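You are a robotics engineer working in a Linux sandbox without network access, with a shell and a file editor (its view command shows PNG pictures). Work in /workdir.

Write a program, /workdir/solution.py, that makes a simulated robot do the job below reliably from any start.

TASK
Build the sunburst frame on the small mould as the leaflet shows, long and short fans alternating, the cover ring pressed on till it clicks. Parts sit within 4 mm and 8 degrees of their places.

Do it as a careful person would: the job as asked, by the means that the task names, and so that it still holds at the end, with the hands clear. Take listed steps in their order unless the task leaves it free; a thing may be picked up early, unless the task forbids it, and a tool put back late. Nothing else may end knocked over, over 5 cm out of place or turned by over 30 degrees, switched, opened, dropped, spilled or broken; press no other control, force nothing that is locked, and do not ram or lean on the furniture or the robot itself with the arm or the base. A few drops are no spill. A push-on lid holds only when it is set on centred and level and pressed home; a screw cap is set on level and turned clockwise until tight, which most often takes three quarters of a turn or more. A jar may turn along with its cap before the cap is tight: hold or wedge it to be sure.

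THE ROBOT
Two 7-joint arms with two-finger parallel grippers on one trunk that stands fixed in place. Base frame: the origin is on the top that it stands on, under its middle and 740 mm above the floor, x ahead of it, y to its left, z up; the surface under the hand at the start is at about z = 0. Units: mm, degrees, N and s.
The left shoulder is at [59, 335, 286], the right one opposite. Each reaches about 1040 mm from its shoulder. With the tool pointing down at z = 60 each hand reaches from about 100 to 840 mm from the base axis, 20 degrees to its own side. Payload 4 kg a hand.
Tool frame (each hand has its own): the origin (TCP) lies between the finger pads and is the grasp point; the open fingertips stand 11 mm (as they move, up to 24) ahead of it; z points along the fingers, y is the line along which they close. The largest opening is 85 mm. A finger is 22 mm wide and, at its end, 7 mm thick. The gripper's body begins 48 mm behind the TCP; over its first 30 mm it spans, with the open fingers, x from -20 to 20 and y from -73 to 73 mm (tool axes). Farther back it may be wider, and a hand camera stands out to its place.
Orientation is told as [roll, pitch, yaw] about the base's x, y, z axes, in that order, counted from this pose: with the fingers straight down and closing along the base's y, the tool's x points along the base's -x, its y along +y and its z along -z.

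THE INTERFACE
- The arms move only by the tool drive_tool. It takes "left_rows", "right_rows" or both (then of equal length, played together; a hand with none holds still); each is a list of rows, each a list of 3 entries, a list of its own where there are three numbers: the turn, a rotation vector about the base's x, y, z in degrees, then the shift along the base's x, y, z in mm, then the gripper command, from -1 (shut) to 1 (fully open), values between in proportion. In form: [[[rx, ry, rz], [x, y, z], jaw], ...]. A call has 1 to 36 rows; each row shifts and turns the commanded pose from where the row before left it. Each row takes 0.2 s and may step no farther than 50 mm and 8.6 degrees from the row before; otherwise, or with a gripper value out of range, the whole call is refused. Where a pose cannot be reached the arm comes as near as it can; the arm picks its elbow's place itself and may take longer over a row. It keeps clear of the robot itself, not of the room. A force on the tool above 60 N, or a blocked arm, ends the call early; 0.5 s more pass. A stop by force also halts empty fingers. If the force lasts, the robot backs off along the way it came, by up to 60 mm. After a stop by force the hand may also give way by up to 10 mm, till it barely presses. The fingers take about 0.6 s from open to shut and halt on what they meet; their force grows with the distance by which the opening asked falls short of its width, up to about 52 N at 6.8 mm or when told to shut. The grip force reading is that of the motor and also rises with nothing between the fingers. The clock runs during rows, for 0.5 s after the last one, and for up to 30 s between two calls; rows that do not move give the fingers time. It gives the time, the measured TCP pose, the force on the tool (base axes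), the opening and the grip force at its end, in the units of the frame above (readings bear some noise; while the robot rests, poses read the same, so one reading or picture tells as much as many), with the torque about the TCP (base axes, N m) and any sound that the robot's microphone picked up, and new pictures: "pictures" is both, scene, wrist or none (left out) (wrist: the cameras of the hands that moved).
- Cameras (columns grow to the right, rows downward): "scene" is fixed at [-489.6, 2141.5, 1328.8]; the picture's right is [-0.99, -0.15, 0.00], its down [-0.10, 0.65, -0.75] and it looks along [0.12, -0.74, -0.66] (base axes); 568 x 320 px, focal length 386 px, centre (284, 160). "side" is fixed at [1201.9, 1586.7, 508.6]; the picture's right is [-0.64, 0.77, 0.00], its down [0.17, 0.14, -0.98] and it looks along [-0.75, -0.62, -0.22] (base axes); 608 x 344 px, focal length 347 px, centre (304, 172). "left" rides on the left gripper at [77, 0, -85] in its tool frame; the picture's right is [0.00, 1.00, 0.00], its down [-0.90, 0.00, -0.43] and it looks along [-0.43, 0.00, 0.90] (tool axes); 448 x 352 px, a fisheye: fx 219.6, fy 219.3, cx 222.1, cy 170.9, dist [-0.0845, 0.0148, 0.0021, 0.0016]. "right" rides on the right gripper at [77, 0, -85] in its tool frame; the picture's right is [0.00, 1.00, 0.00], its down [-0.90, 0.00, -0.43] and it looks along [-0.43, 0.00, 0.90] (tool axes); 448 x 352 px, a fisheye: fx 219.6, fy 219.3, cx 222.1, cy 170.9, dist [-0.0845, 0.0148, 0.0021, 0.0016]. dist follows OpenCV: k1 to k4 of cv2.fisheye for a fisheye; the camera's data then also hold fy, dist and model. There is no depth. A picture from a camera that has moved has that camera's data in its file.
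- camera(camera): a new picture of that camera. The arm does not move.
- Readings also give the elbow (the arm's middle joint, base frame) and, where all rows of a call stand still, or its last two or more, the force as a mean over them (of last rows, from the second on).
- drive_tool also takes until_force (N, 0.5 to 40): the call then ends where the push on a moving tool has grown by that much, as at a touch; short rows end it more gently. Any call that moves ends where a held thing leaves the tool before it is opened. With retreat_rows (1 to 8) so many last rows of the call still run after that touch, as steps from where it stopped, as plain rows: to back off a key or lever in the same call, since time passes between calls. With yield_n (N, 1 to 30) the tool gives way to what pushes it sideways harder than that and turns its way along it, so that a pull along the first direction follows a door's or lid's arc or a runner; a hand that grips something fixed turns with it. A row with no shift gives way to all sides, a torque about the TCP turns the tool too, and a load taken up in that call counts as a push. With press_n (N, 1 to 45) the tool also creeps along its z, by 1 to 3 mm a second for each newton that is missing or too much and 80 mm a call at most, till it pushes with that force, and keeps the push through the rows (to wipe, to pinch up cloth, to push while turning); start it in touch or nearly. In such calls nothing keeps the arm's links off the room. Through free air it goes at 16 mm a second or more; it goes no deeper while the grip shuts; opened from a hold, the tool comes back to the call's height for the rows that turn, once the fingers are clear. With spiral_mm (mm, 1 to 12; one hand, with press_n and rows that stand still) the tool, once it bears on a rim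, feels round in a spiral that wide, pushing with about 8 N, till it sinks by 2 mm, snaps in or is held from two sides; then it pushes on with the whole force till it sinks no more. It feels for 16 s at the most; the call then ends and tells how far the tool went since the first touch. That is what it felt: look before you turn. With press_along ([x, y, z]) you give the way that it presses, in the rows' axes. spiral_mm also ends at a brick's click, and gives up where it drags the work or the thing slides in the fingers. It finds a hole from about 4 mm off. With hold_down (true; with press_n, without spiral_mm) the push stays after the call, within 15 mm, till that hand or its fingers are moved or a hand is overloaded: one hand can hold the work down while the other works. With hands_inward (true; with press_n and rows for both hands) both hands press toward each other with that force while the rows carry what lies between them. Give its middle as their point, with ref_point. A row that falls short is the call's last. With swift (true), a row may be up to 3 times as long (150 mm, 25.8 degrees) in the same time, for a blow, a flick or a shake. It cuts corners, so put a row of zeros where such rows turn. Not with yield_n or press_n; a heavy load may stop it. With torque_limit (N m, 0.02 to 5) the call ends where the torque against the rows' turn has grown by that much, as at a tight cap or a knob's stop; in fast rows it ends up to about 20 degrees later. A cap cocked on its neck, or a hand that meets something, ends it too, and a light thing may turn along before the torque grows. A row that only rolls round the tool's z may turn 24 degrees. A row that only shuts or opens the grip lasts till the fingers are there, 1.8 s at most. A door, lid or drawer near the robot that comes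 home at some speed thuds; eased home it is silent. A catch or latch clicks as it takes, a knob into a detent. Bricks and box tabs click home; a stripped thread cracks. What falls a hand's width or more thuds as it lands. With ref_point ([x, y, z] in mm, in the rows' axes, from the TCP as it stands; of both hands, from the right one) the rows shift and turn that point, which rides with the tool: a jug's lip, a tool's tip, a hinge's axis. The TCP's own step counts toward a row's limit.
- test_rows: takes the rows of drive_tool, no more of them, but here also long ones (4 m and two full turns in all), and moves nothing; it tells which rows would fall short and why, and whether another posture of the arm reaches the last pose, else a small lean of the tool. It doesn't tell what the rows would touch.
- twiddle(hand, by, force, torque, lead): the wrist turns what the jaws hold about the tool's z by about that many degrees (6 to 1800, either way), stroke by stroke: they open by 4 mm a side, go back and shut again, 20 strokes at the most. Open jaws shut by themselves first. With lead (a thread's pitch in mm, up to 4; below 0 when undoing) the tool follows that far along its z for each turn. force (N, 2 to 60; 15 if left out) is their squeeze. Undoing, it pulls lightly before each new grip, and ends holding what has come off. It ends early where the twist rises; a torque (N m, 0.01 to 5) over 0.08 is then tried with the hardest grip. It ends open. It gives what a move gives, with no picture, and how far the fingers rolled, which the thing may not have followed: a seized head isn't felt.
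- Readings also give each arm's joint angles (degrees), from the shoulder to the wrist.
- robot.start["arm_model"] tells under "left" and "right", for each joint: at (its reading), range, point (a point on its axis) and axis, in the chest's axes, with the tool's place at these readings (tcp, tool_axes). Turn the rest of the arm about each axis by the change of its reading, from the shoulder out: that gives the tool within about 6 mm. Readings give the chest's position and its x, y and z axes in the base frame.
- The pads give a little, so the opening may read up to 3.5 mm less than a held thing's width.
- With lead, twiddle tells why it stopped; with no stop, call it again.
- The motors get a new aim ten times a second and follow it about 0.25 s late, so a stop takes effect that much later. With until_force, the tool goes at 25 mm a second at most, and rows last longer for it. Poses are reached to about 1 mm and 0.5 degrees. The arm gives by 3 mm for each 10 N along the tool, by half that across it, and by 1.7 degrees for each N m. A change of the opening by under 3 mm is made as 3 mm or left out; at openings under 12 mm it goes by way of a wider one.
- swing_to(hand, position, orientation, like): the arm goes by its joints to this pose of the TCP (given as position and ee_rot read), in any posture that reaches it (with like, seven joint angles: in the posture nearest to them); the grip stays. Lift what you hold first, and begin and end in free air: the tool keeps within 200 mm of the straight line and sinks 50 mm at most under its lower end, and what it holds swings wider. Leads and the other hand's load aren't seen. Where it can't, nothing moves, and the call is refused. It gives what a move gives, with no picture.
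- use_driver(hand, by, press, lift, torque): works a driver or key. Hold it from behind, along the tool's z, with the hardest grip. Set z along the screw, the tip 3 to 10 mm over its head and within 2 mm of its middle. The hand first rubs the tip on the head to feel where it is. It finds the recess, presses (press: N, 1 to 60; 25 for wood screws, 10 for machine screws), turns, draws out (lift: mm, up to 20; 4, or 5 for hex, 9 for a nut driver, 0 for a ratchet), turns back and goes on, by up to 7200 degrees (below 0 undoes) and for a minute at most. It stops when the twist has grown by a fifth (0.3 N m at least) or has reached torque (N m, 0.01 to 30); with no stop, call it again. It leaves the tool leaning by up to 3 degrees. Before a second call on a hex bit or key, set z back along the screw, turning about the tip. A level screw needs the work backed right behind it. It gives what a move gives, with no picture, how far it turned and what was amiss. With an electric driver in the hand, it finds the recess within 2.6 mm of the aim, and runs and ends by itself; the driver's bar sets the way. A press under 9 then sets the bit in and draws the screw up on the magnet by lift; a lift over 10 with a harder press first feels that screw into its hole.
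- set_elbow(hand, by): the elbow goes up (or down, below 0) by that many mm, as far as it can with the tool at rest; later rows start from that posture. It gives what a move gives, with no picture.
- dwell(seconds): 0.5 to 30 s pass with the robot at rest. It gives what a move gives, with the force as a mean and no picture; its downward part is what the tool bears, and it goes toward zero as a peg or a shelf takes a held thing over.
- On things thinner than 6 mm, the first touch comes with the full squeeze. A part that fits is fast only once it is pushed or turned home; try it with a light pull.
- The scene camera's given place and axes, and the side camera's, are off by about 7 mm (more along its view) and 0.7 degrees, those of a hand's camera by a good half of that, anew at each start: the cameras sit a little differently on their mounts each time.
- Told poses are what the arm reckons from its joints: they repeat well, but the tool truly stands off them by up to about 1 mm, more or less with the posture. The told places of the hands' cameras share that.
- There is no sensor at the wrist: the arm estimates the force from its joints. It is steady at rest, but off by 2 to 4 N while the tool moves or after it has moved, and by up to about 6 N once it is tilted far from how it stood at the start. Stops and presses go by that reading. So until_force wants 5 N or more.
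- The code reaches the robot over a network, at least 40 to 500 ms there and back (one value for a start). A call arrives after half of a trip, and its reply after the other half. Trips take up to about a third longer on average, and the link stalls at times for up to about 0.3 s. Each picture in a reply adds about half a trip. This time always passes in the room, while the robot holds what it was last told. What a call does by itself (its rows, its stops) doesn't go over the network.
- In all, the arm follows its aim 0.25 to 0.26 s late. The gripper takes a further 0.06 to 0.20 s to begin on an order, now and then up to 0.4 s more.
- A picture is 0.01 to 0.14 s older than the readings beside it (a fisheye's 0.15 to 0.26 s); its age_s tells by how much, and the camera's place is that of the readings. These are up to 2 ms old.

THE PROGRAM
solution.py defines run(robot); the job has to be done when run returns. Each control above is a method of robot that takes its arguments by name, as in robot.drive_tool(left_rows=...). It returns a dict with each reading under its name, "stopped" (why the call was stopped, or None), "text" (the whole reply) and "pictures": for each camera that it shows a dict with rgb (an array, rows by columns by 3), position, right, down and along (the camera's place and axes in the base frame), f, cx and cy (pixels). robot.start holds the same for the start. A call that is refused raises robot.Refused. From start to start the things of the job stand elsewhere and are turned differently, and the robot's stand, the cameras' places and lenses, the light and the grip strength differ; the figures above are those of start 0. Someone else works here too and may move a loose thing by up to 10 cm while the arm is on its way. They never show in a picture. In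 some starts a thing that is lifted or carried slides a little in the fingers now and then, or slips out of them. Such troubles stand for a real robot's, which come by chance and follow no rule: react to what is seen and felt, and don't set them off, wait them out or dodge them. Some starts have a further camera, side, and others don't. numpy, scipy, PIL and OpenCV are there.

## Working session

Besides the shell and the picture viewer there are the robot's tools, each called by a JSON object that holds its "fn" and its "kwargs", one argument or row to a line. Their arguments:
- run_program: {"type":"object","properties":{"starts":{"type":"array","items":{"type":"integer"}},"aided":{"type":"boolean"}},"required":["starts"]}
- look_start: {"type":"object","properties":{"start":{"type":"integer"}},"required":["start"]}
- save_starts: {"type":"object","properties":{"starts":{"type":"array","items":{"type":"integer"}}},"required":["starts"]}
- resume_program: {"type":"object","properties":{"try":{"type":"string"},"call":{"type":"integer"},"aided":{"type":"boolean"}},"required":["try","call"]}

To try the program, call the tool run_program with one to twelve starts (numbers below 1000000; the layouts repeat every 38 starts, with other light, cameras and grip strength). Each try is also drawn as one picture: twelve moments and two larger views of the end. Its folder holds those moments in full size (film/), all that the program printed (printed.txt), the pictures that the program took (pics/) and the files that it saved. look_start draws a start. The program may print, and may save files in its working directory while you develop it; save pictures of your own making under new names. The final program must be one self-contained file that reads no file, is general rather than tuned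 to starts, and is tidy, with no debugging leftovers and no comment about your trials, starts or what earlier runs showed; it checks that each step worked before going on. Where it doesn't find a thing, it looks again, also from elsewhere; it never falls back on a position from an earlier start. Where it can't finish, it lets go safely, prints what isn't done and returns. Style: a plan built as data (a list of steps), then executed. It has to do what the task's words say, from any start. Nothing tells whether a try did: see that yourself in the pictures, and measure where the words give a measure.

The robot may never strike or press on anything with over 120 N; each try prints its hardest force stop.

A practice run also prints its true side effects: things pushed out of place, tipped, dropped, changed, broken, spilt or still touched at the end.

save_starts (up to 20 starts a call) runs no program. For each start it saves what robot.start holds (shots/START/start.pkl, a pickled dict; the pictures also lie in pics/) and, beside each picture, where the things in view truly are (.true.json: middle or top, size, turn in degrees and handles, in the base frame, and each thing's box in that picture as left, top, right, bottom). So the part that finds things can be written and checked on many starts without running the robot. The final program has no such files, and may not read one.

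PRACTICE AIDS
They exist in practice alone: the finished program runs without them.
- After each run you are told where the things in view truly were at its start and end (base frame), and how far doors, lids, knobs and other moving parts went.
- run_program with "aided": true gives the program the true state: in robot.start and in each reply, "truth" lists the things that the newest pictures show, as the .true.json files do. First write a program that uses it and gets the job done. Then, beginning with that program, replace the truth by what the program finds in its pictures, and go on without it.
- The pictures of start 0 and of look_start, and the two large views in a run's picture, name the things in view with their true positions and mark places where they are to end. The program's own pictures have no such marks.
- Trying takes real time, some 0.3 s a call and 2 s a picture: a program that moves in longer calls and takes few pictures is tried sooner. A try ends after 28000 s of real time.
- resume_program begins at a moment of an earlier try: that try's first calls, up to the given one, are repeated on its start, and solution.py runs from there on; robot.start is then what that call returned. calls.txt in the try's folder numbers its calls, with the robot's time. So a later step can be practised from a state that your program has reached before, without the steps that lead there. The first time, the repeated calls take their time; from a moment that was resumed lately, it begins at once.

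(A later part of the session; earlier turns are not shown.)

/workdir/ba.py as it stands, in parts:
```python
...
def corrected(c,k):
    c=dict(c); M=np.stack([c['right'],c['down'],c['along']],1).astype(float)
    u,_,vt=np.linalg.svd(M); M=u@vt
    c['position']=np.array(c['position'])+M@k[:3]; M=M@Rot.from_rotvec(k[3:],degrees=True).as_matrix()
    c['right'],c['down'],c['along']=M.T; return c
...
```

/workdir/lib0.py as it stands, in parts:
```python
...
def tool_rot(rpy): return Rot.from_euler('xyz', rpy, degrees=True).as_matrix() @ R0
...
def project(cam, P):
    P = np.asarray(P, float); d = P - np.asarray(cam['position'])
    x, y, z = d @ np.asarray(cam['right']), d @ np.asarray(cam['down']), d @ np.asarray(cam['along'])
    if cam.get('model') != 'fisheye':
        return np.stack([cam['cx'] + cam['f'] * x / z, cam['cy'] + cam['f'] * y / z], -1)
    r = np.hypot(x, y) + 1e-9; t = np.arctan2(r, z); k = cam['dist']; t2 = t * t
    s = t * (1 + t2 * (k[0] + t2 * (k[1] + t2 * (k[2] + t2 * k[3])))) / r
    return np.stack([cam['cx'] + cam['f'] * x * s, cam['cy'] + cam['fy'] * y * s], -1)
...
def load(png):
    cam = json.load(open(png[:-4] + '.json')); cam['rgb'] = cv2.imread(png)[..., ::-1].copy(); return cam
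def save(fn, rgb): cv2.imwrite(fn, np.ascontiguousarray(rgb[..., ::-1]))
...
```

View /workdir/v/a.png

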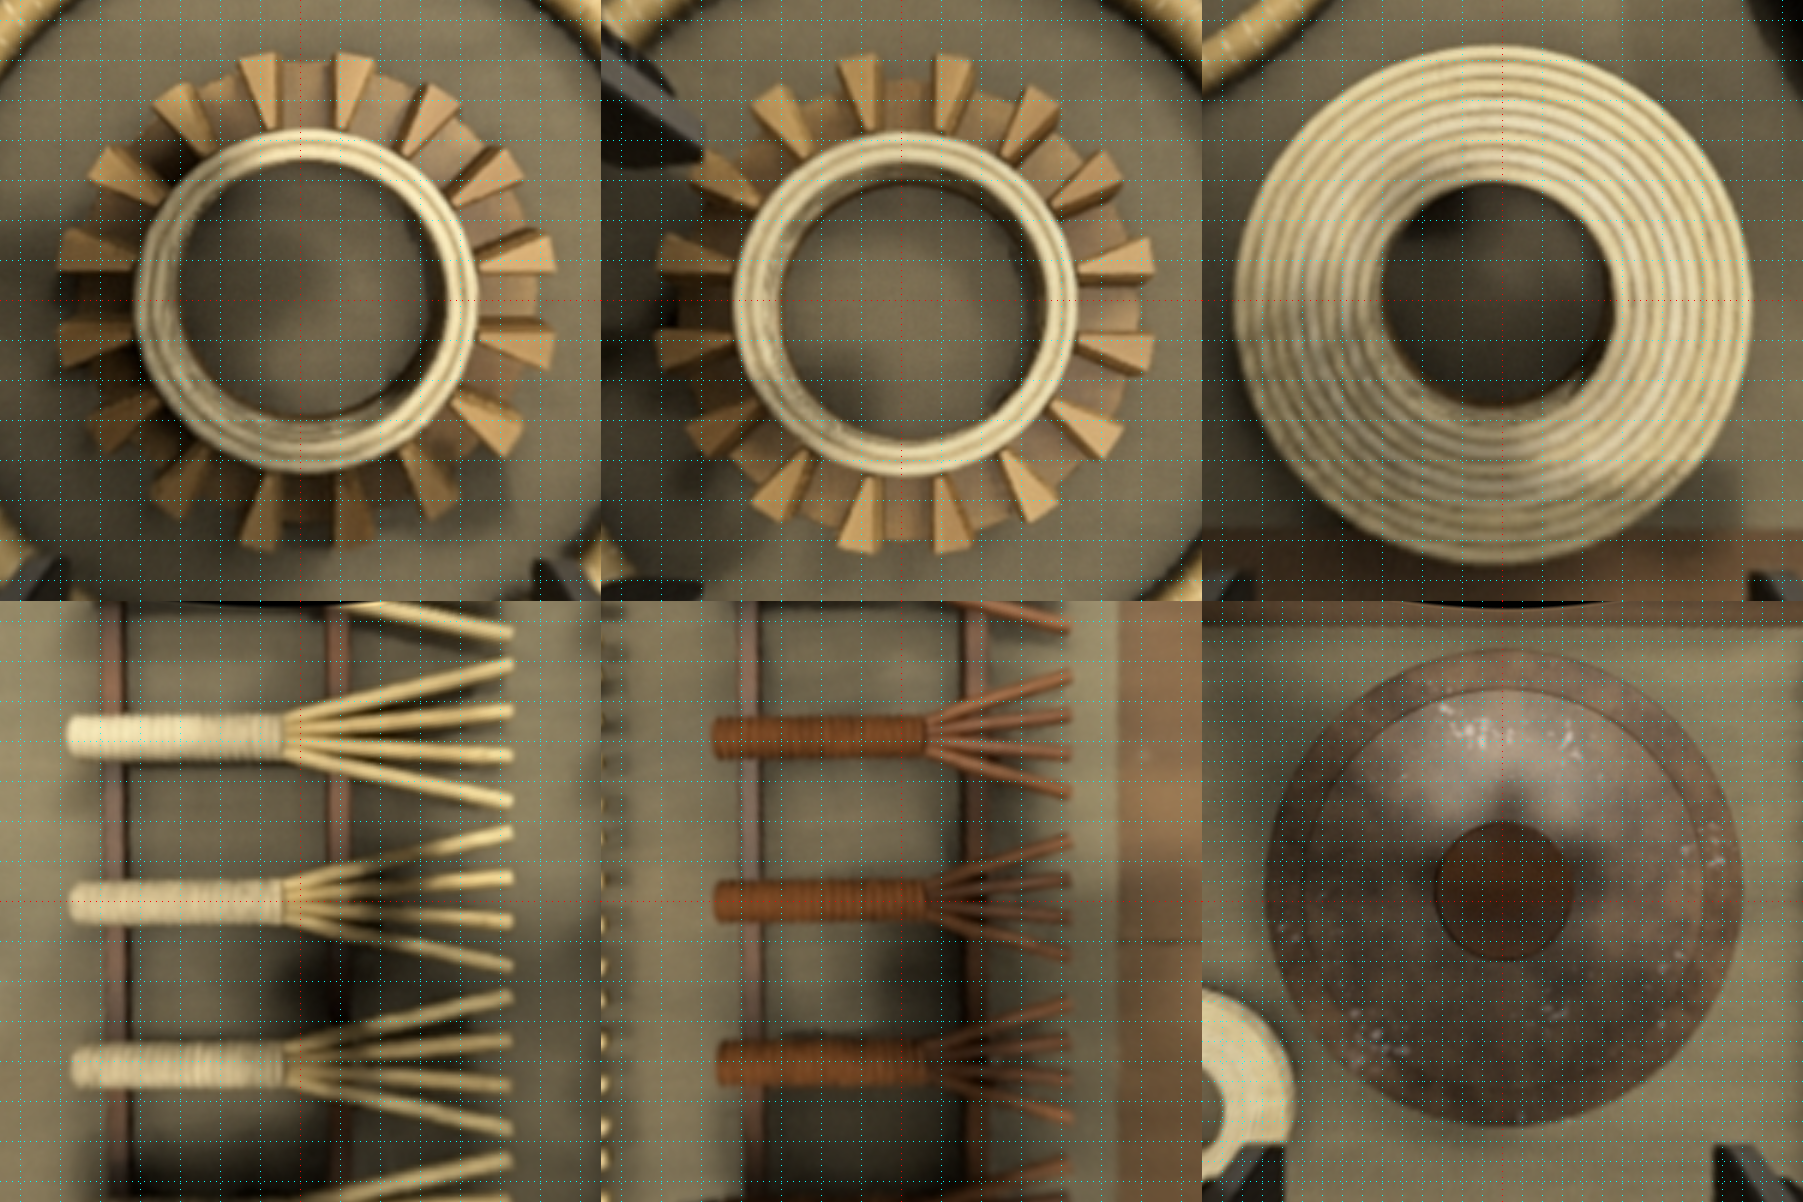

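```bash
cd /workdir; cat > geo.py <<'E'
from ba import *
def feat(c):
    im=c['rgb'].astype(np.float32)
    c['L']=cv2.GaussianBlur(im.mean(2),(0,0),0.7); return c
def samp(img,uv):
    sh=uv.shape[:-1]; uv=uv.reshape(-1,2)
    from scipy.ndimage import map_coordinates
    return map_coordinates(img,[uv[:,1],uv[:,0]],order=1,mode='nearest').reshape(sh)
def measure(c,P,T,Nn,S):
    p=project(c,P); t=project(c,P+T*.5)-p; t/=np.linalg.norm(t,axis=1,keepdims=True)+1e-9
    n=np.c_[-t[:,1],t[:,0]]; q=project(c,P+Nn*.5)-p; n*=np.sign((q*n).sum(1))[:,None]
    s=np.arange(-S-1,S+1.01,.25)
    pr=sum(samp(c['L'],p[:,None]+s[None,:,None]*n[:,None]+o*t[:,None]) for o in(-1,0,1))/3
    g=(pr[:,:-8]-pr[:,8:]); s=s[4:-4]
    i=np.argmax(g*np.exp(-.5*(s/S)**2),1)
    for _ in range(4):
        i=np.clip(i,1,len(s)-2); a=np.arange(len(i)); i=i+(g[a,i+1]>g[a,i]).astype(int)-(g[a,i-1]>g[a,i])
    ok=(i>0)&(i<len(s)-1); i=np.clip(i,1,len(s)-2)
    d=.5*(g[a,i-1]-g[a,i+1])/np.minimum(g[a,i-1]-2*g[a,i]+g[a,i+1],-1e-6)
    ok&=(g[a,i]/(pr.mean(1)+5)>.08)&(p[:,1]<205)&(p[:,1]>4)&(np.hypot(p[:,0]-222,p[:,1]-171)<210)
    return p+n*(s[i]+np.clip(d,-1,1)*.25)[:,None],n,ok
def circ(c,r,z,sg,n=90):
    a=np.arange(n)*2*np.pi/n; u=np.c_[np.cos(a),np.sin(a),0*a]
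    return np.array([c[0],c[1],z])+u*r,np.c_[-u[:,1],u[:,0],0*a],u*sg
def teeth(c,yaw,w,ro,z):
    P=[];T=[];N=[]
    for k in range(16):
        a=np.radians(yaw+22.5*k);u=np.array([np.cos(a),np.sin(a),0]);v=np.array([-u[1],u[0],0]);C=np.array([c[0],c[1],z])
        for s in(-1,1):
            for r in(50,54,58): P.append(C+u*r+v*s*w/2);T.append(u);N.append(-s*v)
        a+=np.radians(11.25);u=np.array([np.cos(a),np.sin(a),0]);v=np.array([-u[1],u[0],0])
        for o in(-2,2): P.append(C+u*ro+v*o);T.append(v);N.append(u)
    return np.array(P),np.array(T),np.array(N)
if __name__=='__main__':
    L=lambda n:feat(pickle.load(open(f'runs/004_start0/{n}.pkl','rb')))
    names='ring0 ring1 ring2 ring3 cover0 cover1 mould0 mould1 mould2'.split(); C=[L(n) for n in names]
    C+=[feat(pickle.load(open(f'runs/006_start0/{n}.pkl','rb'))[0]) for n in('c0','m0')]; names+=['cover2','mould3']
    x0=dict(k0=2,k1=.8,k2=-1.6,k3=0,k4=-.3,k5=-.2,rx=428,ry=-392,ryaw=0,co=43,ci=36,w=14,ro=63,tz=25,cx=586,cy=-257,cro=65,cri=29,cz=28,mx=455.5,my=-69.5,mr=121,mz=54,br=35,pr=101)
    K=list(x0)
    def model(x,n):
        d=dict(zip(K,x)); parts=[]
        if 'ring' in n: parts=[circ([d['rx'],d['ry']],d['co'],27,1),circ([d['rx'],d['ry']],d['ci'],27,-1),teeth([d['rx'],d['ry']],d['ryaw'],d['w'],d['ro'],d['tz'])]
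        if 'cover' in n or n in('mould0','ring3'): parts+=[circ([d['cx'],d['cy']],d['cro'],d['cz'],1),circ([d['cx'],d['cy']],d['cri'],d['cz'],-1)]
        if 'mould' in n: parts+=[circ([d['mx'],d['my']],d['mr'],d['mz'],-1),circ([d['mx'],d['my']],d['br'],62.5,-1),circ([d['mx'],d['my']],d['pr'],57,1)]
        return [np.vstack(a) for a in zip(*parts)]
    x=np.array(list(x0.values()),float)
    for S in(5,3,2,1.5,1.5):
        M=[measure(corrected(c,x[:6]),*model(x,n),S) for c,n in zip(C,names)]
        def res(x,cat=True):
            o=[((project(corrected(c,x[:6]),model(x,n)[0])-m)*nn).sum(1)[ok] for c,n,(m,nn,ok) in zip(C,names,M)]
            return np.concatenate(o) if cat else o
        x=least_squares(res,x,loss='cauchy',f_scale=S/5,max_nfev=12).x
    print({k:round(float(v),2) for k,v in zip(K,x)}); print([(n,len(r),round(float(np.median(abs(r))),2)) for n,r in zip(names,res(x,0))])
    pickle.dump(x[:6],open('kr0.pkl','wb'))
E
time python3 geo.py
```

```text
{'k0': 1.35, 'k1': 0.86, 'k2': -2.0, 'k3': -0.14, 'k4': -0.18, 'k5': -0.21, 'rx': 428.3, 'ry': -391.22, 'ryaw': -0.13, 'co': 43.01, 'ci': 35.69, 'w': 15.43, 'ro': 63.4, 'tz': 26.02, 'cx': 586.51, 'cy': -257.79, 'cro': 65.69, 'cri': 31.24, 'cz': 25.98, 'mx': 455.58, 'my': -69.54, 'mr': 122.8, 'mz': 51.2, 'br': 34.43, 'pr': 99.21}
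[('ring0', 283, 0.27), ('ring1', 195, 0.46), ('ring2', 281, 0.17), ('ring3', 444, 0.21), ('cover0', 172, 0.13), ('cover1', 179, 0.35), ('mould0', 342, 0.19), ('mould1', 168, 0.21), ('mould2', 175, 0.27), ('cover2', 175, 0.19), ('mould3', 193, 0.37)]
real	0m4.360s
user	0m6.905s
sys	0m0.100s
```

```bash
cd /workdir; cat > exp1.py <<'E'
import re
def run(robot):
    st={'last':robot.start}; jaw={'left':85,'right':85}; yawu={'left':0.,'right':0.}
    def pose(h): return np.array(st['last'][h+'_position']),tool_rot(st['last'][h+'_ee_rot'])
    def go(h,p=None,yaw=None,j=None,step=40,hold=0,**kw):
        p0,Rc=pose(h); p=p0 if p is None else np.array(p,float)
        if j is not None: jaw[h]=j
        dy=0 if yaw is None else yaw-yawu[h]; yawu[h]+=dy
        n=int(max(1,np.ceil(np.linalg.norm(p-p0)/step),np.ceil(abs(dy)/8)))
        rows=[];Rp=Rc;pp=p0
        for i in range(1,n+1):
            Rn=tool_rot([0,0,yawu[h]-dy*(1-i/n)]);pn=p0+(p-p0)*i/n
            rows.append([Rot.from_matrix(Rn@Rp.T).as_rotvec(degrees=True).tolist(),(pn-pp).tolist(),jaw[h]/42.5-1]);Rp,pp=Rn,pn
        rows+=[[[0,0,0],[0,0,0],jaw[h]/42.5-1]]*hold
        for i in range(0,len(rows),36):
            L=st['last']=robot.drive_tool(**{h+'_rows':rows[i:i+36]},pictures='none',**kw)
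        ex=[l for l in L['text'].split('\n') if not re.match('(time|left|right|chest)',l)]
        print(h[0],p.round(1),'err',(L[h+'_position']-p).round(1),L[h+'_ee_rot'],'F',L[h+'_ft_force'],'o',L[h+'_opening'],L[h+'_grasp_force'],np.round(L[h+'_joint angles']).astype(int),L['time'],[e[:70] for e in ex])
        return L
    def grip(h,j):
        jaw[h]=j; L=st['last']=robot.drive_tool(**{h+'_rows':[[[0,0,0],[0,0,0],j/42.5-1]]},pictures='none')
        print(' grip',j,L[h+'_position'],L[h+'_opening'],L[h+'_grasp_force'],L[h+'_ft_force'],L['time'])
    def shot(name,h):
        r=robot.camera(camera=h); c=r['pictures'][h]; L=st['last']
        c.update(tcp=L[h+'_position'],rot=L[h+'_ee_rot'],opening=L[h+'_opening'],truth=r.get('truth'))
        pickle.dump(c,open(name+'.pkl','wb')); print('shot',name)
    M=np.array([455.6,-69.5])
    def carry(h,name,a,za,ya,b,zb,yb,op,rel):
        print('==',name)
        go(h,[*a,125],ya,op); go(h,[*a,za+35],hold=1); shot(name+'_pre',h)
        go(h,[*a,za+12]); go(h,[*a,za],step=6,until_force=10); grip(h,0)
        go(h,[*a,125],step=25); go(h,[*b,125],yb); go(h,[*b,zb+20],hold=1); go(h,[*b,zb+20],hold=1); shot(name+'_held',h)
        go(h,[*b,zb-4],step=2,until_force=6); shot(name+'_down',h); grip(h,rel); go(h,[*b,125],step=20); shot(name+'_after',h)
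    go('left',[420,330,250],30)
    R=np.array([428.3,-391.3]); Cv=np.array([586.5,-257.8])
    carry('right','hoop',R+[0,-110.5],34.5,-180,M+[0,-110.5],79.5,-180,40,24)
    carry('right','ring',R+[0,-49],40,-180,M+[0,-49],88,-180,45,40)
    go('right',[*(M+[-40,0]),150],-180,85); shot('ringtop','right')
    go('right',[450,-420,250],-180)
    for k,(yy,x,ang,flip) in enumerate([(110.5,627,0,0),(110.5,585,45,0),(110.5,543,90,1),(110.5,501,135,1),(250.5,627,22.5,0),(250.5,585,112.5,1)]):
        u=np.array([np.cos(np.radians(ang)),np.sin(np.radians(ang))])
        carry('left','fan%d'%k,np.array([x,yy+37]),40.3,90+180*flip,M+83*u,85,ang+180*flip,28,21)
    go('left',[*(M+[0,40]),150],90,85); shot('fanstop','left')
    go('left',[420,330,250],90)
    carry('right','cover',Cv+[0,-47.5],43.2,-180,M+[0,-47.5],101,-180,52,48)
    go('right',[*M,125],-180,78); go('right',[*M,105]); shot('pre_press','right')
    go('right',[*M,85],step=2,until_force=6)
    for f in (10,20,30,45):
        L=st['last']=robot.drive_tool(right_rows=[[[0,0,0],[0,0,0],78/42.5-1]]*8,press_n=f,pictures='none'); print(f,L['right_position'],L['right_ft_force'],L['text'].split('\n')[19:])
    go('right',[*M,150]); shot('end','right')
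    print(robot.test_rows(right_rows=[[[0,0,0],[100,0,0],0]]*6))
E
cat lib0.py exp1.py > solution.py
```

```text
(no output)
```

{"fn": "run_program", "kwargs": {
  "starts": [0],
  "aided": true
}}

```text
start 0: the program ran to its end; ended at 210 s after 162 calls; force stops 0; side effects: none; picture: runs/007_start0/film.png
truly, at the start (base frame, mm): outer hoop middle [428.0, -392.0, 15.0], turned 90.0 degrees; slotted ring middle [428.0, -392.0, 18.0], turned 90.0 degrees; long ray fan middle [627.0, 166.0, 22.0], turned 90.0 degrees; long ray fan middle [585.0, 166.0, 22.0], turned 90.0 degrees; long ray fan middle [543.0, 166.0, 22.0], turned 90.0 degrees; long ray fan middle [501.0, 166.0, 22.0], turned 90.0 degrees; long ray fan middle [459.0, 166.0, 22.0], turned 90.0 degrees; long ray fan middle [417.0, 166.0, 22.0], turned 90.0 degrees; long ray fan middle [375.0, 166.0, 22.0], turned 90.0 degrees; long ray fan middle [333.0, 166.0, 22.0], turned 90.0 degrees; short ray fan middle [627.0, 296.0, 22.0], turned 90.0 degrees; short ray fan middle [585.0, 296.0, 22.0], turned 90.0 degrees; short ray fan middle [543.0, 296.0, 22.0], turned 90.0 degrees; short ray fan middle [501.0, 296.0, 22.0], turned 90.0 degrees; short ray fan middle [459.0, 296.0, 22.0], turned 90.0 degrees; short ray fan middle [417.0, 296.0, 22.0], turned 90.0 degrees
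truly, at the end (base frame, mm): outer hoop middle [456.0, -70.0, 60.0], turned 89.0 degrees; slotted ring middle [403.0, -301.0, 18.0], turned 90.0 degrees; long ray fan middle [559.0, -71.0, 68.0], turned 0.0 degrees; long ray fan middle [528.0, 3.0, 68.0], turned 45.0 degrees; long ray fan middle [457.0, 33.0, 68.0], turned 90.0 degrees; long ray fan middle [387.0, 1.0, 67.0], turned 136.0 degrees; long ray fan middle [459.0, 166.0, 22.0], turned 90.0 degrees; long ray fan middle [417.0, 166.0, 22.0], turned 90.0 degrees; long ray fan middle [375.0, 166.0, 22.0], turned 90.0 degrees; long ray fan middle [333.0, 166.0, 22.0], turned 90.0 degrees; short ray fan middle [541.0, -36.0, 67.0], turned 22.0 degrees; short ray fan middle [422.0, 14.0, 67.0], turned 113.0 degrees; short ray fan middle [543.0, 296.0, 22.0], turned 90.0 degrees; short ray fan middle [501.0, 296.0, 22.0], turned 90.0 degrees; short ray fan middle [459.0, 296.0, 22.0], turned 90.0 degrees; short ray fan middle [417.0, 296.0, 22.0], turned 90.0 degrees
 and 0.0 degrees; no clear posture reaches the last pose from here)', 'right hand would fall short': 'row 3, 4, 5, 6 (row 3: joint 4 at its end (1 is at the shoulder); short by 20.0 mm and 0.0 degrees; no clear posture reaches the last pose from here)', 'truth': [{'name': 'outer hoop', 'centre': [456.0, -70.0, 60.0], 'size': [233.0, 233.0, 12.0], 'yaw': 89.0, 'tilt': 0, 'foot_top_z': [54.0, 66.0]}, {'name': 'slotted ring', 'centre': [403.0, -301.0, 18.0], 'size': [128.0, 128.0, 18.0], 'yaw': 90.0, 'tilt': 0, 'foot_top_z': [9.0, 27.0]}, {'name': 'long ray fan', 'centre': [559.0, -71.0, 68.0], 'size': [111.0, 38.0, 12.0], 'yaw': 0.0, 'tilt': 5, 'foot_top_z': [57.0, 78.0]}, {'name': 'long ray fan', 'centre': [528.0, 3.0, 68.0], 'size': [111.0, 38.0, 12.0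], 'yaw': 45.0, 'tilt': 5, 'foot_top_z': [57.0, 78.0]}, {'name': 'long ray fan', 'centre': [457.0, 33.0, 68.0], 'size': [111.0, 38.0, 12.0], 'yaw': 90.0, 'tilt': 5, 'foot_top_z': [57.0, 78.0]}, {'name': 'long ray fan', 'centre': [387.0, 1.0, 67.0], 'size': [111.0, 38.0, 12.0], 'yaw': 136.0, 'tilt': 5, 'foot_top_z': [57.0, 78.0]}, {'name': 'long ray fan', 'centre': [459.0, 166.0, 22.0], 'size': [111.0, 38.0, 12.0], 'yaw': 90.0, 'tilt': 0, 'foot_top_z': [16.0, 28.0]}, {'name': 'long ray fan', 'centre': [417.0, 166.0, 22.0], 'size': [111.0, 38.0, 12.0], 'yaw': 90.0, 'tilt': 0, 'foot_top_z': [16.0, 28.0]}, {'name': 'long ray fan', 'centre': [375.0, 166.0, 22.0], 'size': [111.0, 38.0, 12.0], 'yaw': 90.0, 'tilt': 0, 'foot_top_z': [16.0, 28.0]}, {'name': 'long ray fan', 'centre': [333.0, 166.0, 22.0], 'size': [111.0, 38.0, 12.0], 'yaw': 90.0, 'tilt': 0, 'foot_top_z': [16.0, 28.0]}, {'name': 'short ray fan', 'centre': [541.0, -36.0, 67.0], 'size': [91.0, 34.0, 12.0], 'yaw': 22.0, 'tilt': 5, 'foot_top_z': [57.0, 76.0]}, {'name': 'short ray fan', 'centre': [422.0, 14.0, 67.0], 'size': [91.0, 34.0, 12.0], 'yaw': 113.0, 'tilt': 5, 'foot_top_z': [57.0, 76.0]}, {'name': 'short ray fan', 'centre': [543.0, 296.0, 22.0], 'size': [91.0, 34.0, 12.0], 'yaw': 90.0, 'tilt': 0, 'foot_top_z': [16.0, 28.0]}, {'name': 'short ray fan', 'centre': [501.0, 296.0, 22.0], 'size': [91.0, 34.0, 12.0], 'yaw': 90.0, 'tilt': 0, 'foot_top_z': [16.0, 28.0]}, {'name': 'short ray fan', 'centre': [459.0, 296.0, 22.0], 'size': [91.0, 34.0, 12.0], 'yaw': 90.0, 'tilt': 0, 'foot_top_z': [16.0, 28.0]}, {'name': 'short ray fan', 'centre': [417.0, 296.0, 22.0], 'size': [91.0, 34.0, 12.0], 'yaw': 90.0, 'tilt': 0, 'foot_top_z': [16.0, 28.0]}], 'pictures': {}}
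```

```bash
cd /workdir; head -n 50 runs/007_start0/printed.txt | cut -c1-200; tail -n 22 runs/007_start0/printed.txt | cut -c1-250; python3 - <<'E'
from lib0 import *
ims=[]
for n in 'hoop_pre hoop_held hoop_down hoop_after ring_pre ring_held fan0_pre fan0_held fan2_pre fan2_held fan4_held fan5_held fanstop cover_pre cover_held pre_press'.split():
    c=pickle.load(open(f'runs/007_start0/{n}.pkl','rb')); im=c['rgb'].copy(); cv2.putText(im,n,(3,345),0,.6,(255,255,0),1); ims.append(im)
    if n[:4] in('hoop','ring'): print(n,[t['centre'] for t in c['truth'][:2]])
save('v/a.png',np.vstack([np.hstack(ims[i:i+4]) for i in range(0,16,4)]))
E
```

```text
l [420. 330. 250.] err [ 0.6 -0.6  0.3] [0.1, 0.1, 30.0] F [-0.5, 0.6, -0.9] o 85.3 0.1 [-22  13 -27 105   6  64 143] 2.1 []
== hoop
r [ 428.3 -501.8  125. ] err [ 0.4  0.1 -0.4] [0.1, -0.1, 179.6] F [-0.2, 0.0, 0.6] o 40.5 0.0 [-13  27  17 110 -11  44  35] 7.3 []
r [ 428.3 -501.8   69.5] err [-0.6  0.6  0.1] [0.0, 0.1, -179.7] F [-0.2, 0.6, 1.2] o 40.5 0.0 [-15  33  14 113 -14  35  38] 8.5 []
shot hoop_pre
r [ 428.3 -501.8   46.5] err [-0.5  0.2 -0.6] [0.0, 0.0, -179.7] F [-0.9, -1.0, 0.9] o 40.5 0.0 [-16  36  13 114 -15  31  39] 9.4 []
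r [ 428.3 -501.8   34.5] err [ 0.1 -0.3  0. ] [0.0, 0.0, 179.8] F [-0.7, -1.0, 0.5] o 40.5 0.2 [-17  38  12 114 -15  30  39] 10.4 []
 grip 0 [428.5, -502.0, 35.6] 13.2 51.7 [0.1, -0.6, 0.2] 11.7
r [ 428.3 -501.8  125. ] err [ 0.3 -0.4  0.4] [0.1, 0.0, 179.8] F [-1.0, -0.9, -1.0] o 13.2 51.6 [-14  27  16 110 -10  44  35] 13.0 []
r [ 455.6 -180.   125. ] err [-0.2  0.5 -0.4] [-0.2, -0.1, -179.9] F [0.0, 0.4, 0.2] o 13.2 51.8 [ 30  29  14 107 -10  46 -11] 15.6 []
r [ 455.6 -180.    99.5] err [-0.6 -0.2 -0.4] [-0.1, 0.2, -179.9] F [-0.8, -0.3, 0.0] o 13.2 51.9 [ 30  31  13 109 -10  41 -10] 16.6 []
r [ 455.6 -180.    99.5] err [ 0.8 -0.1  0.3] [0.0, -0.2, -179.9] F [-0.2, 0.6, -0.4] o 13.2 52.0 [ 30  31  13 108 -10  42 -10] 17.6 []
shot hoop_held
r [ 455.6 -180.    75.5] err [-0.2 -0.3  5.1] [0.1, 0.0, 179.7] F [-0.9, -0.3, 1.7] o 13.2 52.0 [ 30  33  13 109 -11  38 -10] 20.9 ['stopped in row 13 (right hand): the force on the tool changed by as
shot hoop_down
 grip 24 [455.4, -180.3, 80.5] 24.0 0.1 [-0.8, -0.3, 1.3] 21.9
r [ 455.6 -180.   125. ] err [-0.6  0.8  0.7] [0.0, 0.1, -179.8] F [-0.3, -0.1, -0.3] o 24.0 0.1 [ 31  28  14 107  -9  46 -12] 23.1 []
shot hoop_after
== ring
r [ 428.3 -440.3  125. ] err [-0.2 -0.7 -0.8] [-0.2, 0.0, 179.8] F [-0.9, 0.8, -0.4] o 45.1 0.0 [ -6  25  15 114  -9  42  26] 25.2 []
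r [ 428.3 -440.3   75. ] err [ 0.5  0.1 -0.3] [0.0, 0.0, 179.8] F [0.1, 0.3, 1.5] o 45.1 0.0 [ -8  31  13 117 -12  34  28] 26.4 []
shot ring_pre
r [ 428.3 -440.3   52. ] err [ 0.2  0.8 -0.1] [0.0, -0.1, -179.7] F [-1.5, -1.0, 0.1] o 45.1 0.1 [ -9  34  11 118 -13  30  29] 27.4 []
r [ 428.3 -440.3   40. ] err [ 0.4 -1.3  0.4] [0.0, -0.1, -179.8] F [-0.2, 0.5, 0.8] o 45.1 0.0 [ -9  35  11 118 -13  28  30] 28.4 []
 grip 0 [428.7, -441.1, 40.5] 0.0 37.6 [-0.6, -1.2, 0.7] 29.6
r [ 428.3 -440.3  125. ] err [-0.2  0.4  0.7] [0.0, 0.0, -179.7] F [-0.4, 0.1, -0.7] o 0.0 37.4 [ -5  25  16 114 -10  42  27] 31.0 []
r [ 455.6 -118.5  125. ] err [-0.1 -0.1 -1.7] [0.0, 0.1, 179.8] F [-0.8, 0.0, 0.7] o 0.0 37.1 [ 37  31  14 102  -9  48 -20] 33.4 []
r [ 455.6 -118.5  108. ] err [ 0.2 -0.1  0.1] [-0.3, 0.1, -179.9] F [-0.7, -0.7, 0.7] o 0.0 37.4 [ 37  33  13 103 -10  45 -18] 34.4 []
r [ 455.6 -118.5  108. ] err [ 0.2 -0.1  0.4] [-0.3, 0.2, -179.9] F [-0.7, -0.7, 0.8] o 0.0 37.4 [ 37  33  13 103 -10  45 -18] 35.4 []
shot ring_held
r [ 455.6 -118.5   84. ] err [ 0.3 -0.2 -0.6] [0.3, -0.3, -179.9] F [0.9, -0.2, 1.5] o 0.0 37.5 [ 36  36  12 104 -10  42 -18] 38.7 []
shot ring_down
 grip 40 [456.2, -118.6, 83.8] 40.0 0.2 [0.3, -0.3, 1.4] 40.0
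r [ 455.6 -118.5  125. ] err [-0.9 -0.4  0. ] [0.2, 0.1, 179.7] F [-0.4, -1.2, -0.1] o 40.0 0.1 [ 37  31  13 102  -9  48 -20] 41.2 []
shot ring_after
r [415.6 -69.5 150. ] err [0.1 0.2 0.2] [-0.2, 0.0, -179.9] F [-0.2, 0.5, 0.9] o 85.3 0.0 [ 45  28  13 102  -8  51 -28] 42.8 []
shot ringtop
r [ 450. -420.  250.] err [ 0.3 -0.4 -0.1] [0.1, 0.0, -179.9] F [-1.1, 0.6, 1.1] o 85.3 0.1 [  6  16  25 100  -7  66  21] 45.7 []
== fan0
l [627.  147.5 125. ] err [-0.4  1.9 -0.9] [-0.2, -0.1, 89.9] F [-0.9, 0.3, -0.5] o 28.1 0.1 [16 48 -4 68  4 64 70] 48.6 []
l [627.  147.5  75.3] err [-0.4 -0.2  0.3] [0.3, 0.0, 89.9] F [-0.1, 1.3, 0.1] o 28.1 0.1 [16 52 -4 70  4 59 70] 49.8 []
shot fan0_pre
l [627.  147.5  52.3] err [ 0.1 -0.4  0.4] [0.2, 0.0, 90.4] F [0.8, 0.2, -1.2] o 28.1 0.1 [16 53 -4 71  4 56 69] 51.6 []
l [627.  147.5  40.3] err [ 0.5 -0.1 -0.4] [-0.3, -0.1, 89.9] F [0.6, 0.5, -0.4] o 28.1 0.1 [16 54 -4 72  4 54 70] 52.8 []
 grip 0 [627.5, 147.4, 39.8] 11.9 51.7 [0.6, 0.4, -0.4] 53.9
l [627.  147.5 125. ] err [-0.2 -0.1 -0.3] [0.0, 0.1, 89.9] F [-0.9, -0.3, -0.5] o 11.9 51.6 [16 48 -4 68  3 65 70] 55.3 []
l [538.6 -69.5 125. ] err [ 0.7 -0.4 -0.2] [0.0, 0.1, 0.2] F [0.0, 1.8, -1.4] o 11.9 51.8 [ 30  54 -25  58  21  71 128] 58.3 []
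l [538.6 -69.5 105. ] err [-1.5  0.  -0.1] [0.0, 0.1, -0.4] F [-0.5, 1.2, -1.3] o 11.9 51.4 [ 29  55 -25  60  22  69 128] 59.4 []
l [538.6 -69.5 105. ] err [0.3 0.2 0.7] [0.0, 0.0, 0.1] F [0.3, 0.3, -2.0] o 11.9 51.1 [ 29  55 -24  60  21  69 128] 60.3 []
shot fan0_held
 grip 0 [587.1, -305.6, 43.5] 36.5 51.8 [0.2, -0.3, 0.7] 185.0
r [ 586.5 -305.3  125. ] err [-0.4 -0.3  0. ] [0.3, 0.0, -179.9] F [0.2, -1.0, -0.3] o 36.5 51.3 [ 14  40  19  85 -14  57   9] 186.4 []
r [ 455.6 -117.   125. ] err [-0.2 -0.6  0.5] [0.0, 0.0, 180.0] F [0.1, -0.9, -0.2] o 36.5 51.5 [ 42  32  20 102 -14  49 -15] 188.2 []
r [ 455.6 -117.   121. ] err [-0.5  1.  -0.5] [-0.1, -0.1, -180.0] F [0.3, 0.4, 0.6] o 36.5 51.5 [ 42  32  20 102 -14  48 -15] 189.1 []
r [ 455.6 -117.   121. ] err [ 0.1 -0.2  0.7] [-0.1, -0.1, -180.0] F [0.2, -0.1, 0.1] o 36.5 51.8 [ 41  32  20 102 -14  48 -15] 190.1 []
shot cover_held
r [ 455.6 -117.    97. ] err [ 1.1 -0.2  1.5] [-0.7, 0.3, -179.9] F [-1.2, -0.8, 4.8] o 36.5 50.8 [ 40  34  18 104 -15  44 -14] 193.5 []
shot cover_down
 grip 48 [456.4, -117.2, 98.6] 48.3 0.0 [-0.8, 1.0, 1.7] 195.2
r [ 455.6 -117.   125. ] err [-0.1 -0.3 -1.9] [0.8, 0.0, -179.9] F [-0.3, 0.2, 1.0] o 48.3 0.0 [ 42  32  20 102 -13  49 -16] 196.2 []
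shot cover_after
r [455.6 -69.5 125. ] err [ 0.   0.2 -0.6] [0.0, -0.2, -180.0] F [-0.3, -1.1, -0.1] o 78.3 0.0 [ 46  34  19  97 -14  51 -21] 197.8 []
r [455.6 -69.5 105. ] err [ 0.  -0.4 -0.6] [0.0, 0.2, -180.0] F [-1.1, -0.3, -0.3] o 78.3 0.1 [ 45  36  18  98 -14  48 -20] 198.6 []
shot pre_press
r [455.6 -69.5  85. ] err [ 0.6  0.5 11. ] [-0.2, 0.3, -180.0] F [-0.3, -0.5, 1.2] o 78.3 0.1 [ 45  37  18  99 -15  46 -20] 200.9 ['stopped in row 8 (right hand): the force on the tool changed by as muc']
10 [456.8, -67.4, 96.0] [-2.2, -0.4, 13.2] ["right joints allow a turn about the tool's z of: [190.0, -260.0]", 'chest position: [-0.0, 0.1, 285.6]', 'chest axes: [[1.0, 0.0, 0.0002], [0.0, 1.0, 0.0], [-0.0002, 0.0, 1.0]]']
20 [457.0, -67.3, 96.5] [0.1, -0.2, 3.3] ["right joints allow a turn about the tool's z of: [190.0, -260.0]", 'chest position: [-0.0, 0.1, 285.6]', 'chest axes: [[1.0, 0.0, 0.0], [0.0, 1.0, 0.0], [0.0, 0.0, 1.0]]', 'stopped in row 4 (right hand): the
30 [458.4, -63.8, 93.7] [-5.0, -2.7, 30.6] ["right joints allow a turn about the tool's z of: [190.0, -260.0]", 'chest position: [-0.1, 0.1, 285.6]', 'chest axes: [[1.0, 0.0, 0.0005], [0.0, 1.0, -0.0001], [-0.0005, 0.0001, 1.0]]']
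45 [458.9, -63.2, 92.6] [-9.8, -4.6, 43.7] ["right joints allow a turn about the tool's z of: [190.0, -260.0]", 'chest position: [-0.2, 0.1, 285.6]', 'chest axes: [[1.0, 0.0, 0.0007], [0.0, 1.0, -0.0001], [-0.0007, 0.0001, 1.0]]']
r [455.6 -69.5 150. ] err [ -1.2  -2.  -31.8] [0.0, -0.1, -180.0] F [-0.6, -0.4, 1.5] o 77.2 0.1 [ 45  35  18  98 -13  50 -21] 210.2 ['stopped in row 2 (right hand): the held thing left the tool; the comma']
shot end
{'stopped': None, 'text': 'right hand would fall short: row 3, 4, 5, 6 (row 3: joint 4 at its end (1 is at the shoulder); short by 20.0 mm and 0.0 degrees; no clear posture reaches the last pose from here)', 'right hand would fall short': 'row 3, 4, 
hoop_pre [[428.0, -392.0, 15.0], [428.0, -392.0, 18.0]]
hoop_held [[456.0, -70.0, 79.0], [428.0, -392.0, 18.0]]
hoop_down [[456.0, -70.0, 60.0], [428.0, -392.0, 18.0]]
hoop_after [[456.0, -70.0, 60.0], [428.0, -392.0, 18.0]]
ring_pre [[456.0, -70.0, 60.0], [411.0, -331.0, 18.0]]
ring_held [[456.0, -70.0, 60.0], [403.0, -301.0, 18.0]]
```

View /workdir/v/a.png

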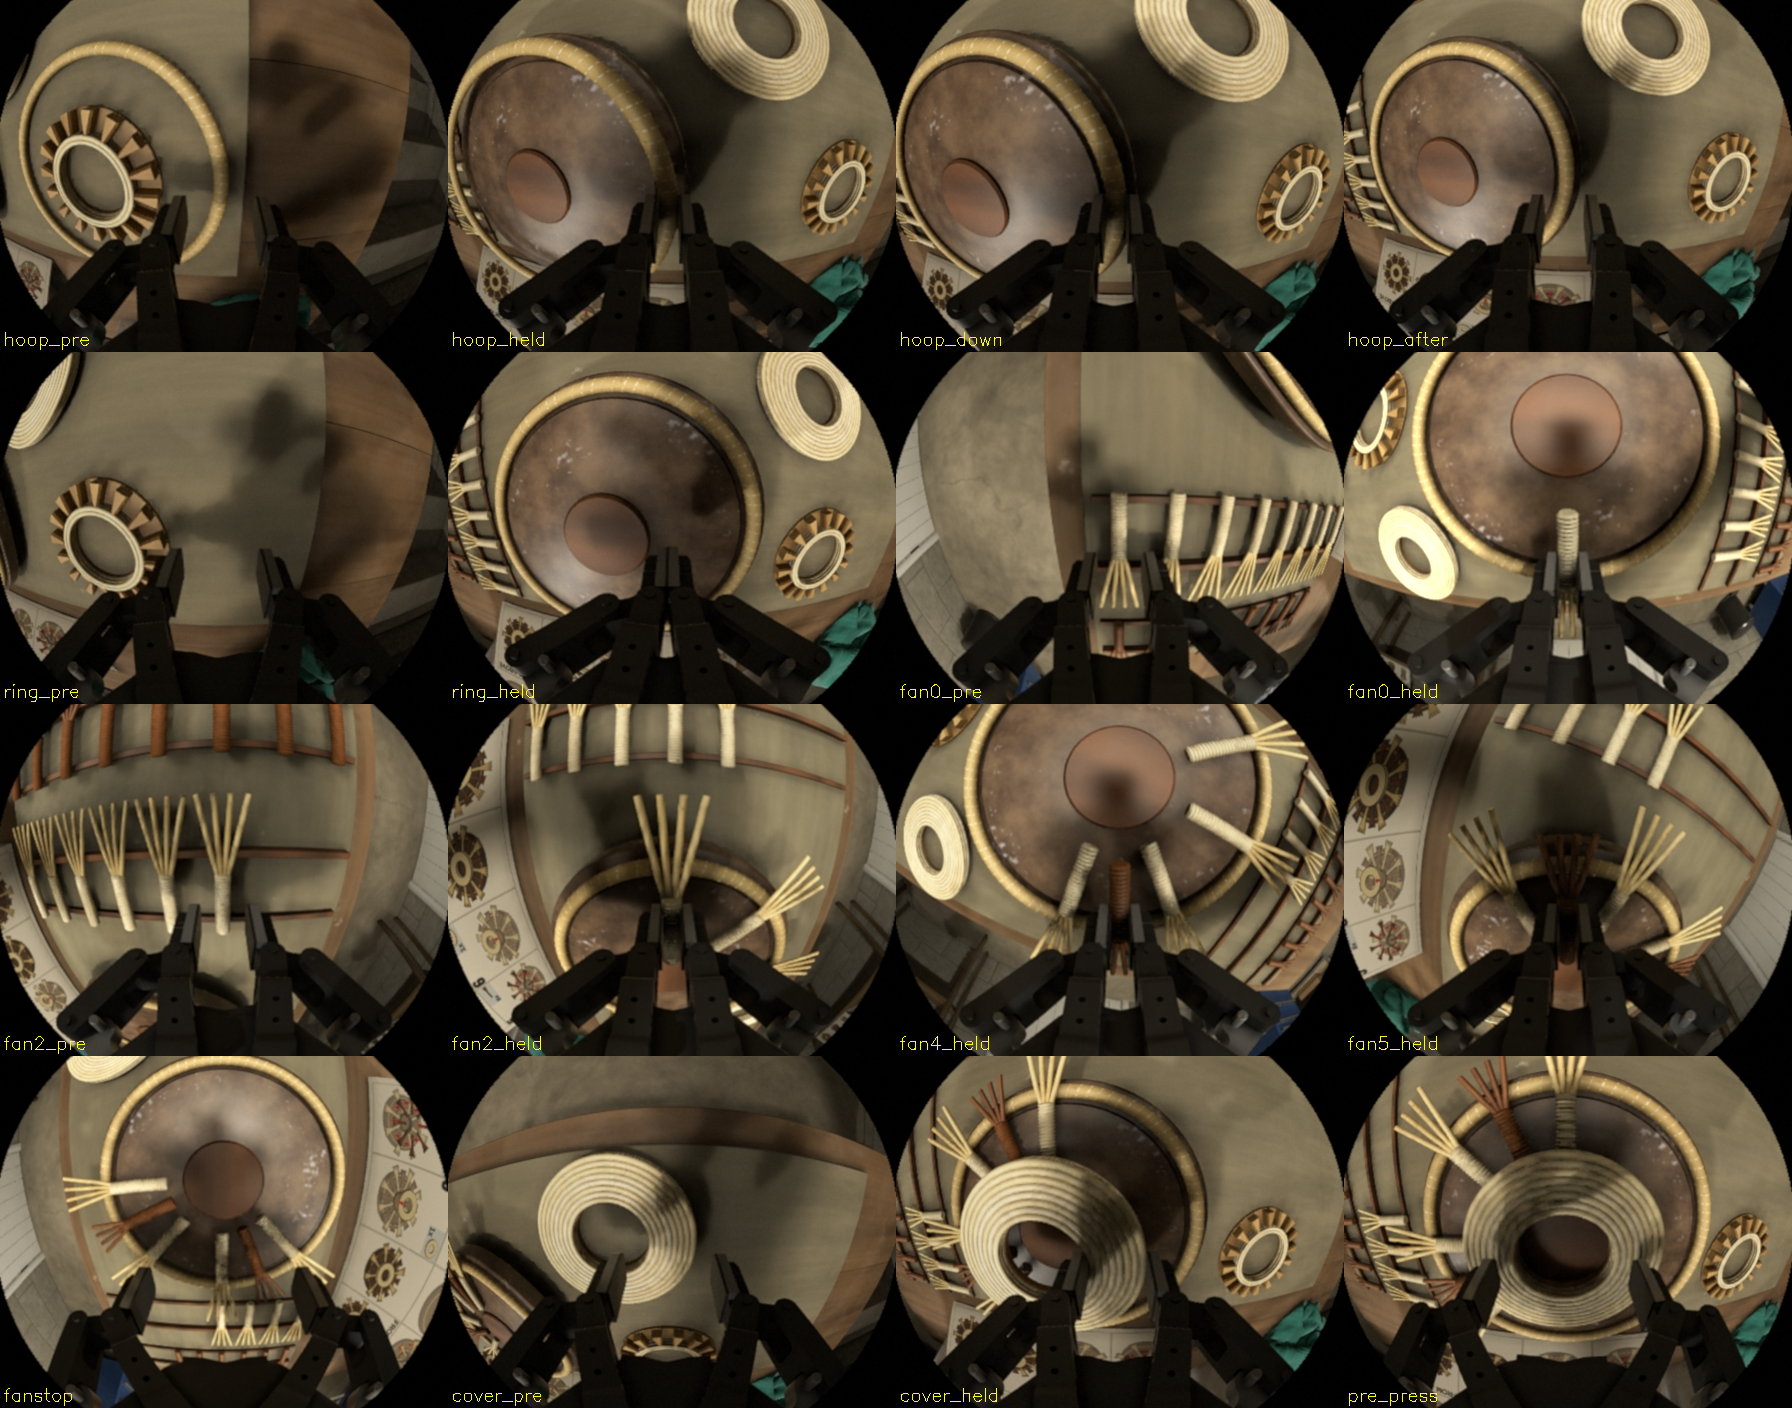

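```bash
cd /workdir; grep -n "^l" runs/007_start0/printed.txt | awk 'NR%5==0' | cut -c1-170; python3 - <<'E'
from lib0 import *
cs=[pickle.load(open(f'runs/007_start0/{n}.pkl','rb')) for n in ('fan5_held','fan4_after')]+[pickle.load(open(f'shots/{s}/start.pkl','rb'))['pictures']['left'] for s in (13,15)]
rows=[]
for c in cs:
    im=cv2.GaussianBlur(c['rgb'][:260].astype(np.float32),(0,0),.7); R,G,B=im.transpose(2,0,1)
    f=lambda a,k:np.repeat(np.clip(128+k*(a-np.median(a[60:200,120:330])),0,255).astype(np.uint8)[...,None],3,2)
    rows.append(np.hstack([(255*(im/255)**.6).astype(np.uint8),f(np.log((R+4)/(G+4)),300),f(np.log((R+4)/(B+4)),200),f(np.log((G+4)/(B+4)),400)]))
save('v/a.png',np.vstack(rows))
E
```

```text
44:l [627.  147.5  40.3] err [ 0.5 -0.1 -0.4] [-0.3, -0.1, 89.9] F [0.6, 0.5, -0.4] o 28.1 0.1 [16 54 -4 72  4 54 70] 52.8 []
51:l [538.6 -69.5  81. ] err [ 1.3 -0.2  4.9] [0.0, 0.0, 0.1] F [0.0, 1.8, 0.5] o 11.9 52.0 [ 29  57 -24  61  22  66 128] 63.8 ['stopped in row 13 (left hand): the force 
61:l [585.  147.5  40.3] err [ 0.1 -0.2 -0.8] [0.0, 0.0, 90.2] F [-0.7, 0.7, -0.4] o 28.1 0.0 [17 50 -4 82  4 48 68] 72.4 []
68:l [514.3 -10.8  81. ] err [0.3 0.5 4.9] [0.1, 0.3, 45.0] F [-0.5, 0.7, 0.0] o 11.9 51.6 [ 29  48 -15  77  13  57  89] 82.0 ['stopped in row 13 (left hand): the force o
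78:l [543.  147.5  40.3] err [-0.4 -1.  -0.4] [-0.3, 0.0, -89.9] F [-0.8, 1.0, -0.5] o 28.1 0.1 [ 42  50  37  92 -37  51 -81] 94.4 []
85:l [455.6  13.5  81. ] err [0.6 0.3 5.1] [0.0, -0.1, -90.1] F [-0.1, 1.3, 0.8] o 11.9 51.7 [  62   45   41   93  -35   55 -100] 104.0 ['stopped in row 13 (left hand): t
95:l [501.  147.5  40.3] err [-0.1 -0.1  0.1] [0.1, -0.3, -89.8] F [-1.2, 1.1, -0.6] o 28.1 0.1 [ 45  46  37 101 -38  45 -80] 111.0 []
102:l [396.9 -10.8  81. ] err [ 0.1 -0.2  4.9] [-0.3, 0.2, -45.0] F [-1.1, 1.1, -0.7] o 11.9 51.8 [  76   47   52   98  -43   57 -143] 120.9 ['stopped in row 13 (left han
112:l [627.  287.5  40.3] err [-0.2 -0.5 -1.1] [0.0, -0.1, 89.9] F [0.1, 1.3, -1.7] o 28.1 0.1 [ 1 51 -5 79  5 50 82] 132.8 []
119:l [532.3 -37.7  81. ] err [ 0.  -0.9  5.1] [-0.2, 0.0, 22.5] F [0.1, 0.8, 0.4] o 11.9 51.6 [ 28  53 -21  69  19  62 107] 143.0 ['stopped in row 12 (left hand): the fo
129:l [585.  287.5  40.3] err [-0.3 -0.3  0.3] [0.4, -0.2, -89.8] F [-0.7, 1.7, 0.0] o 28.1 0.1 [ 25  50  35  90 -35  51 -67] 155.5 []
136:l [423.8   7.2  81. ] err [ 0.4 -0.5  5.3] [0.0, 0.0, -67.4] F [-0.2, 1.2, 0.3] o 11.9 51.9 [  68   44   44   97  -37   54 -122] 165.7 ['stopped in row 13 (left hand)
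```

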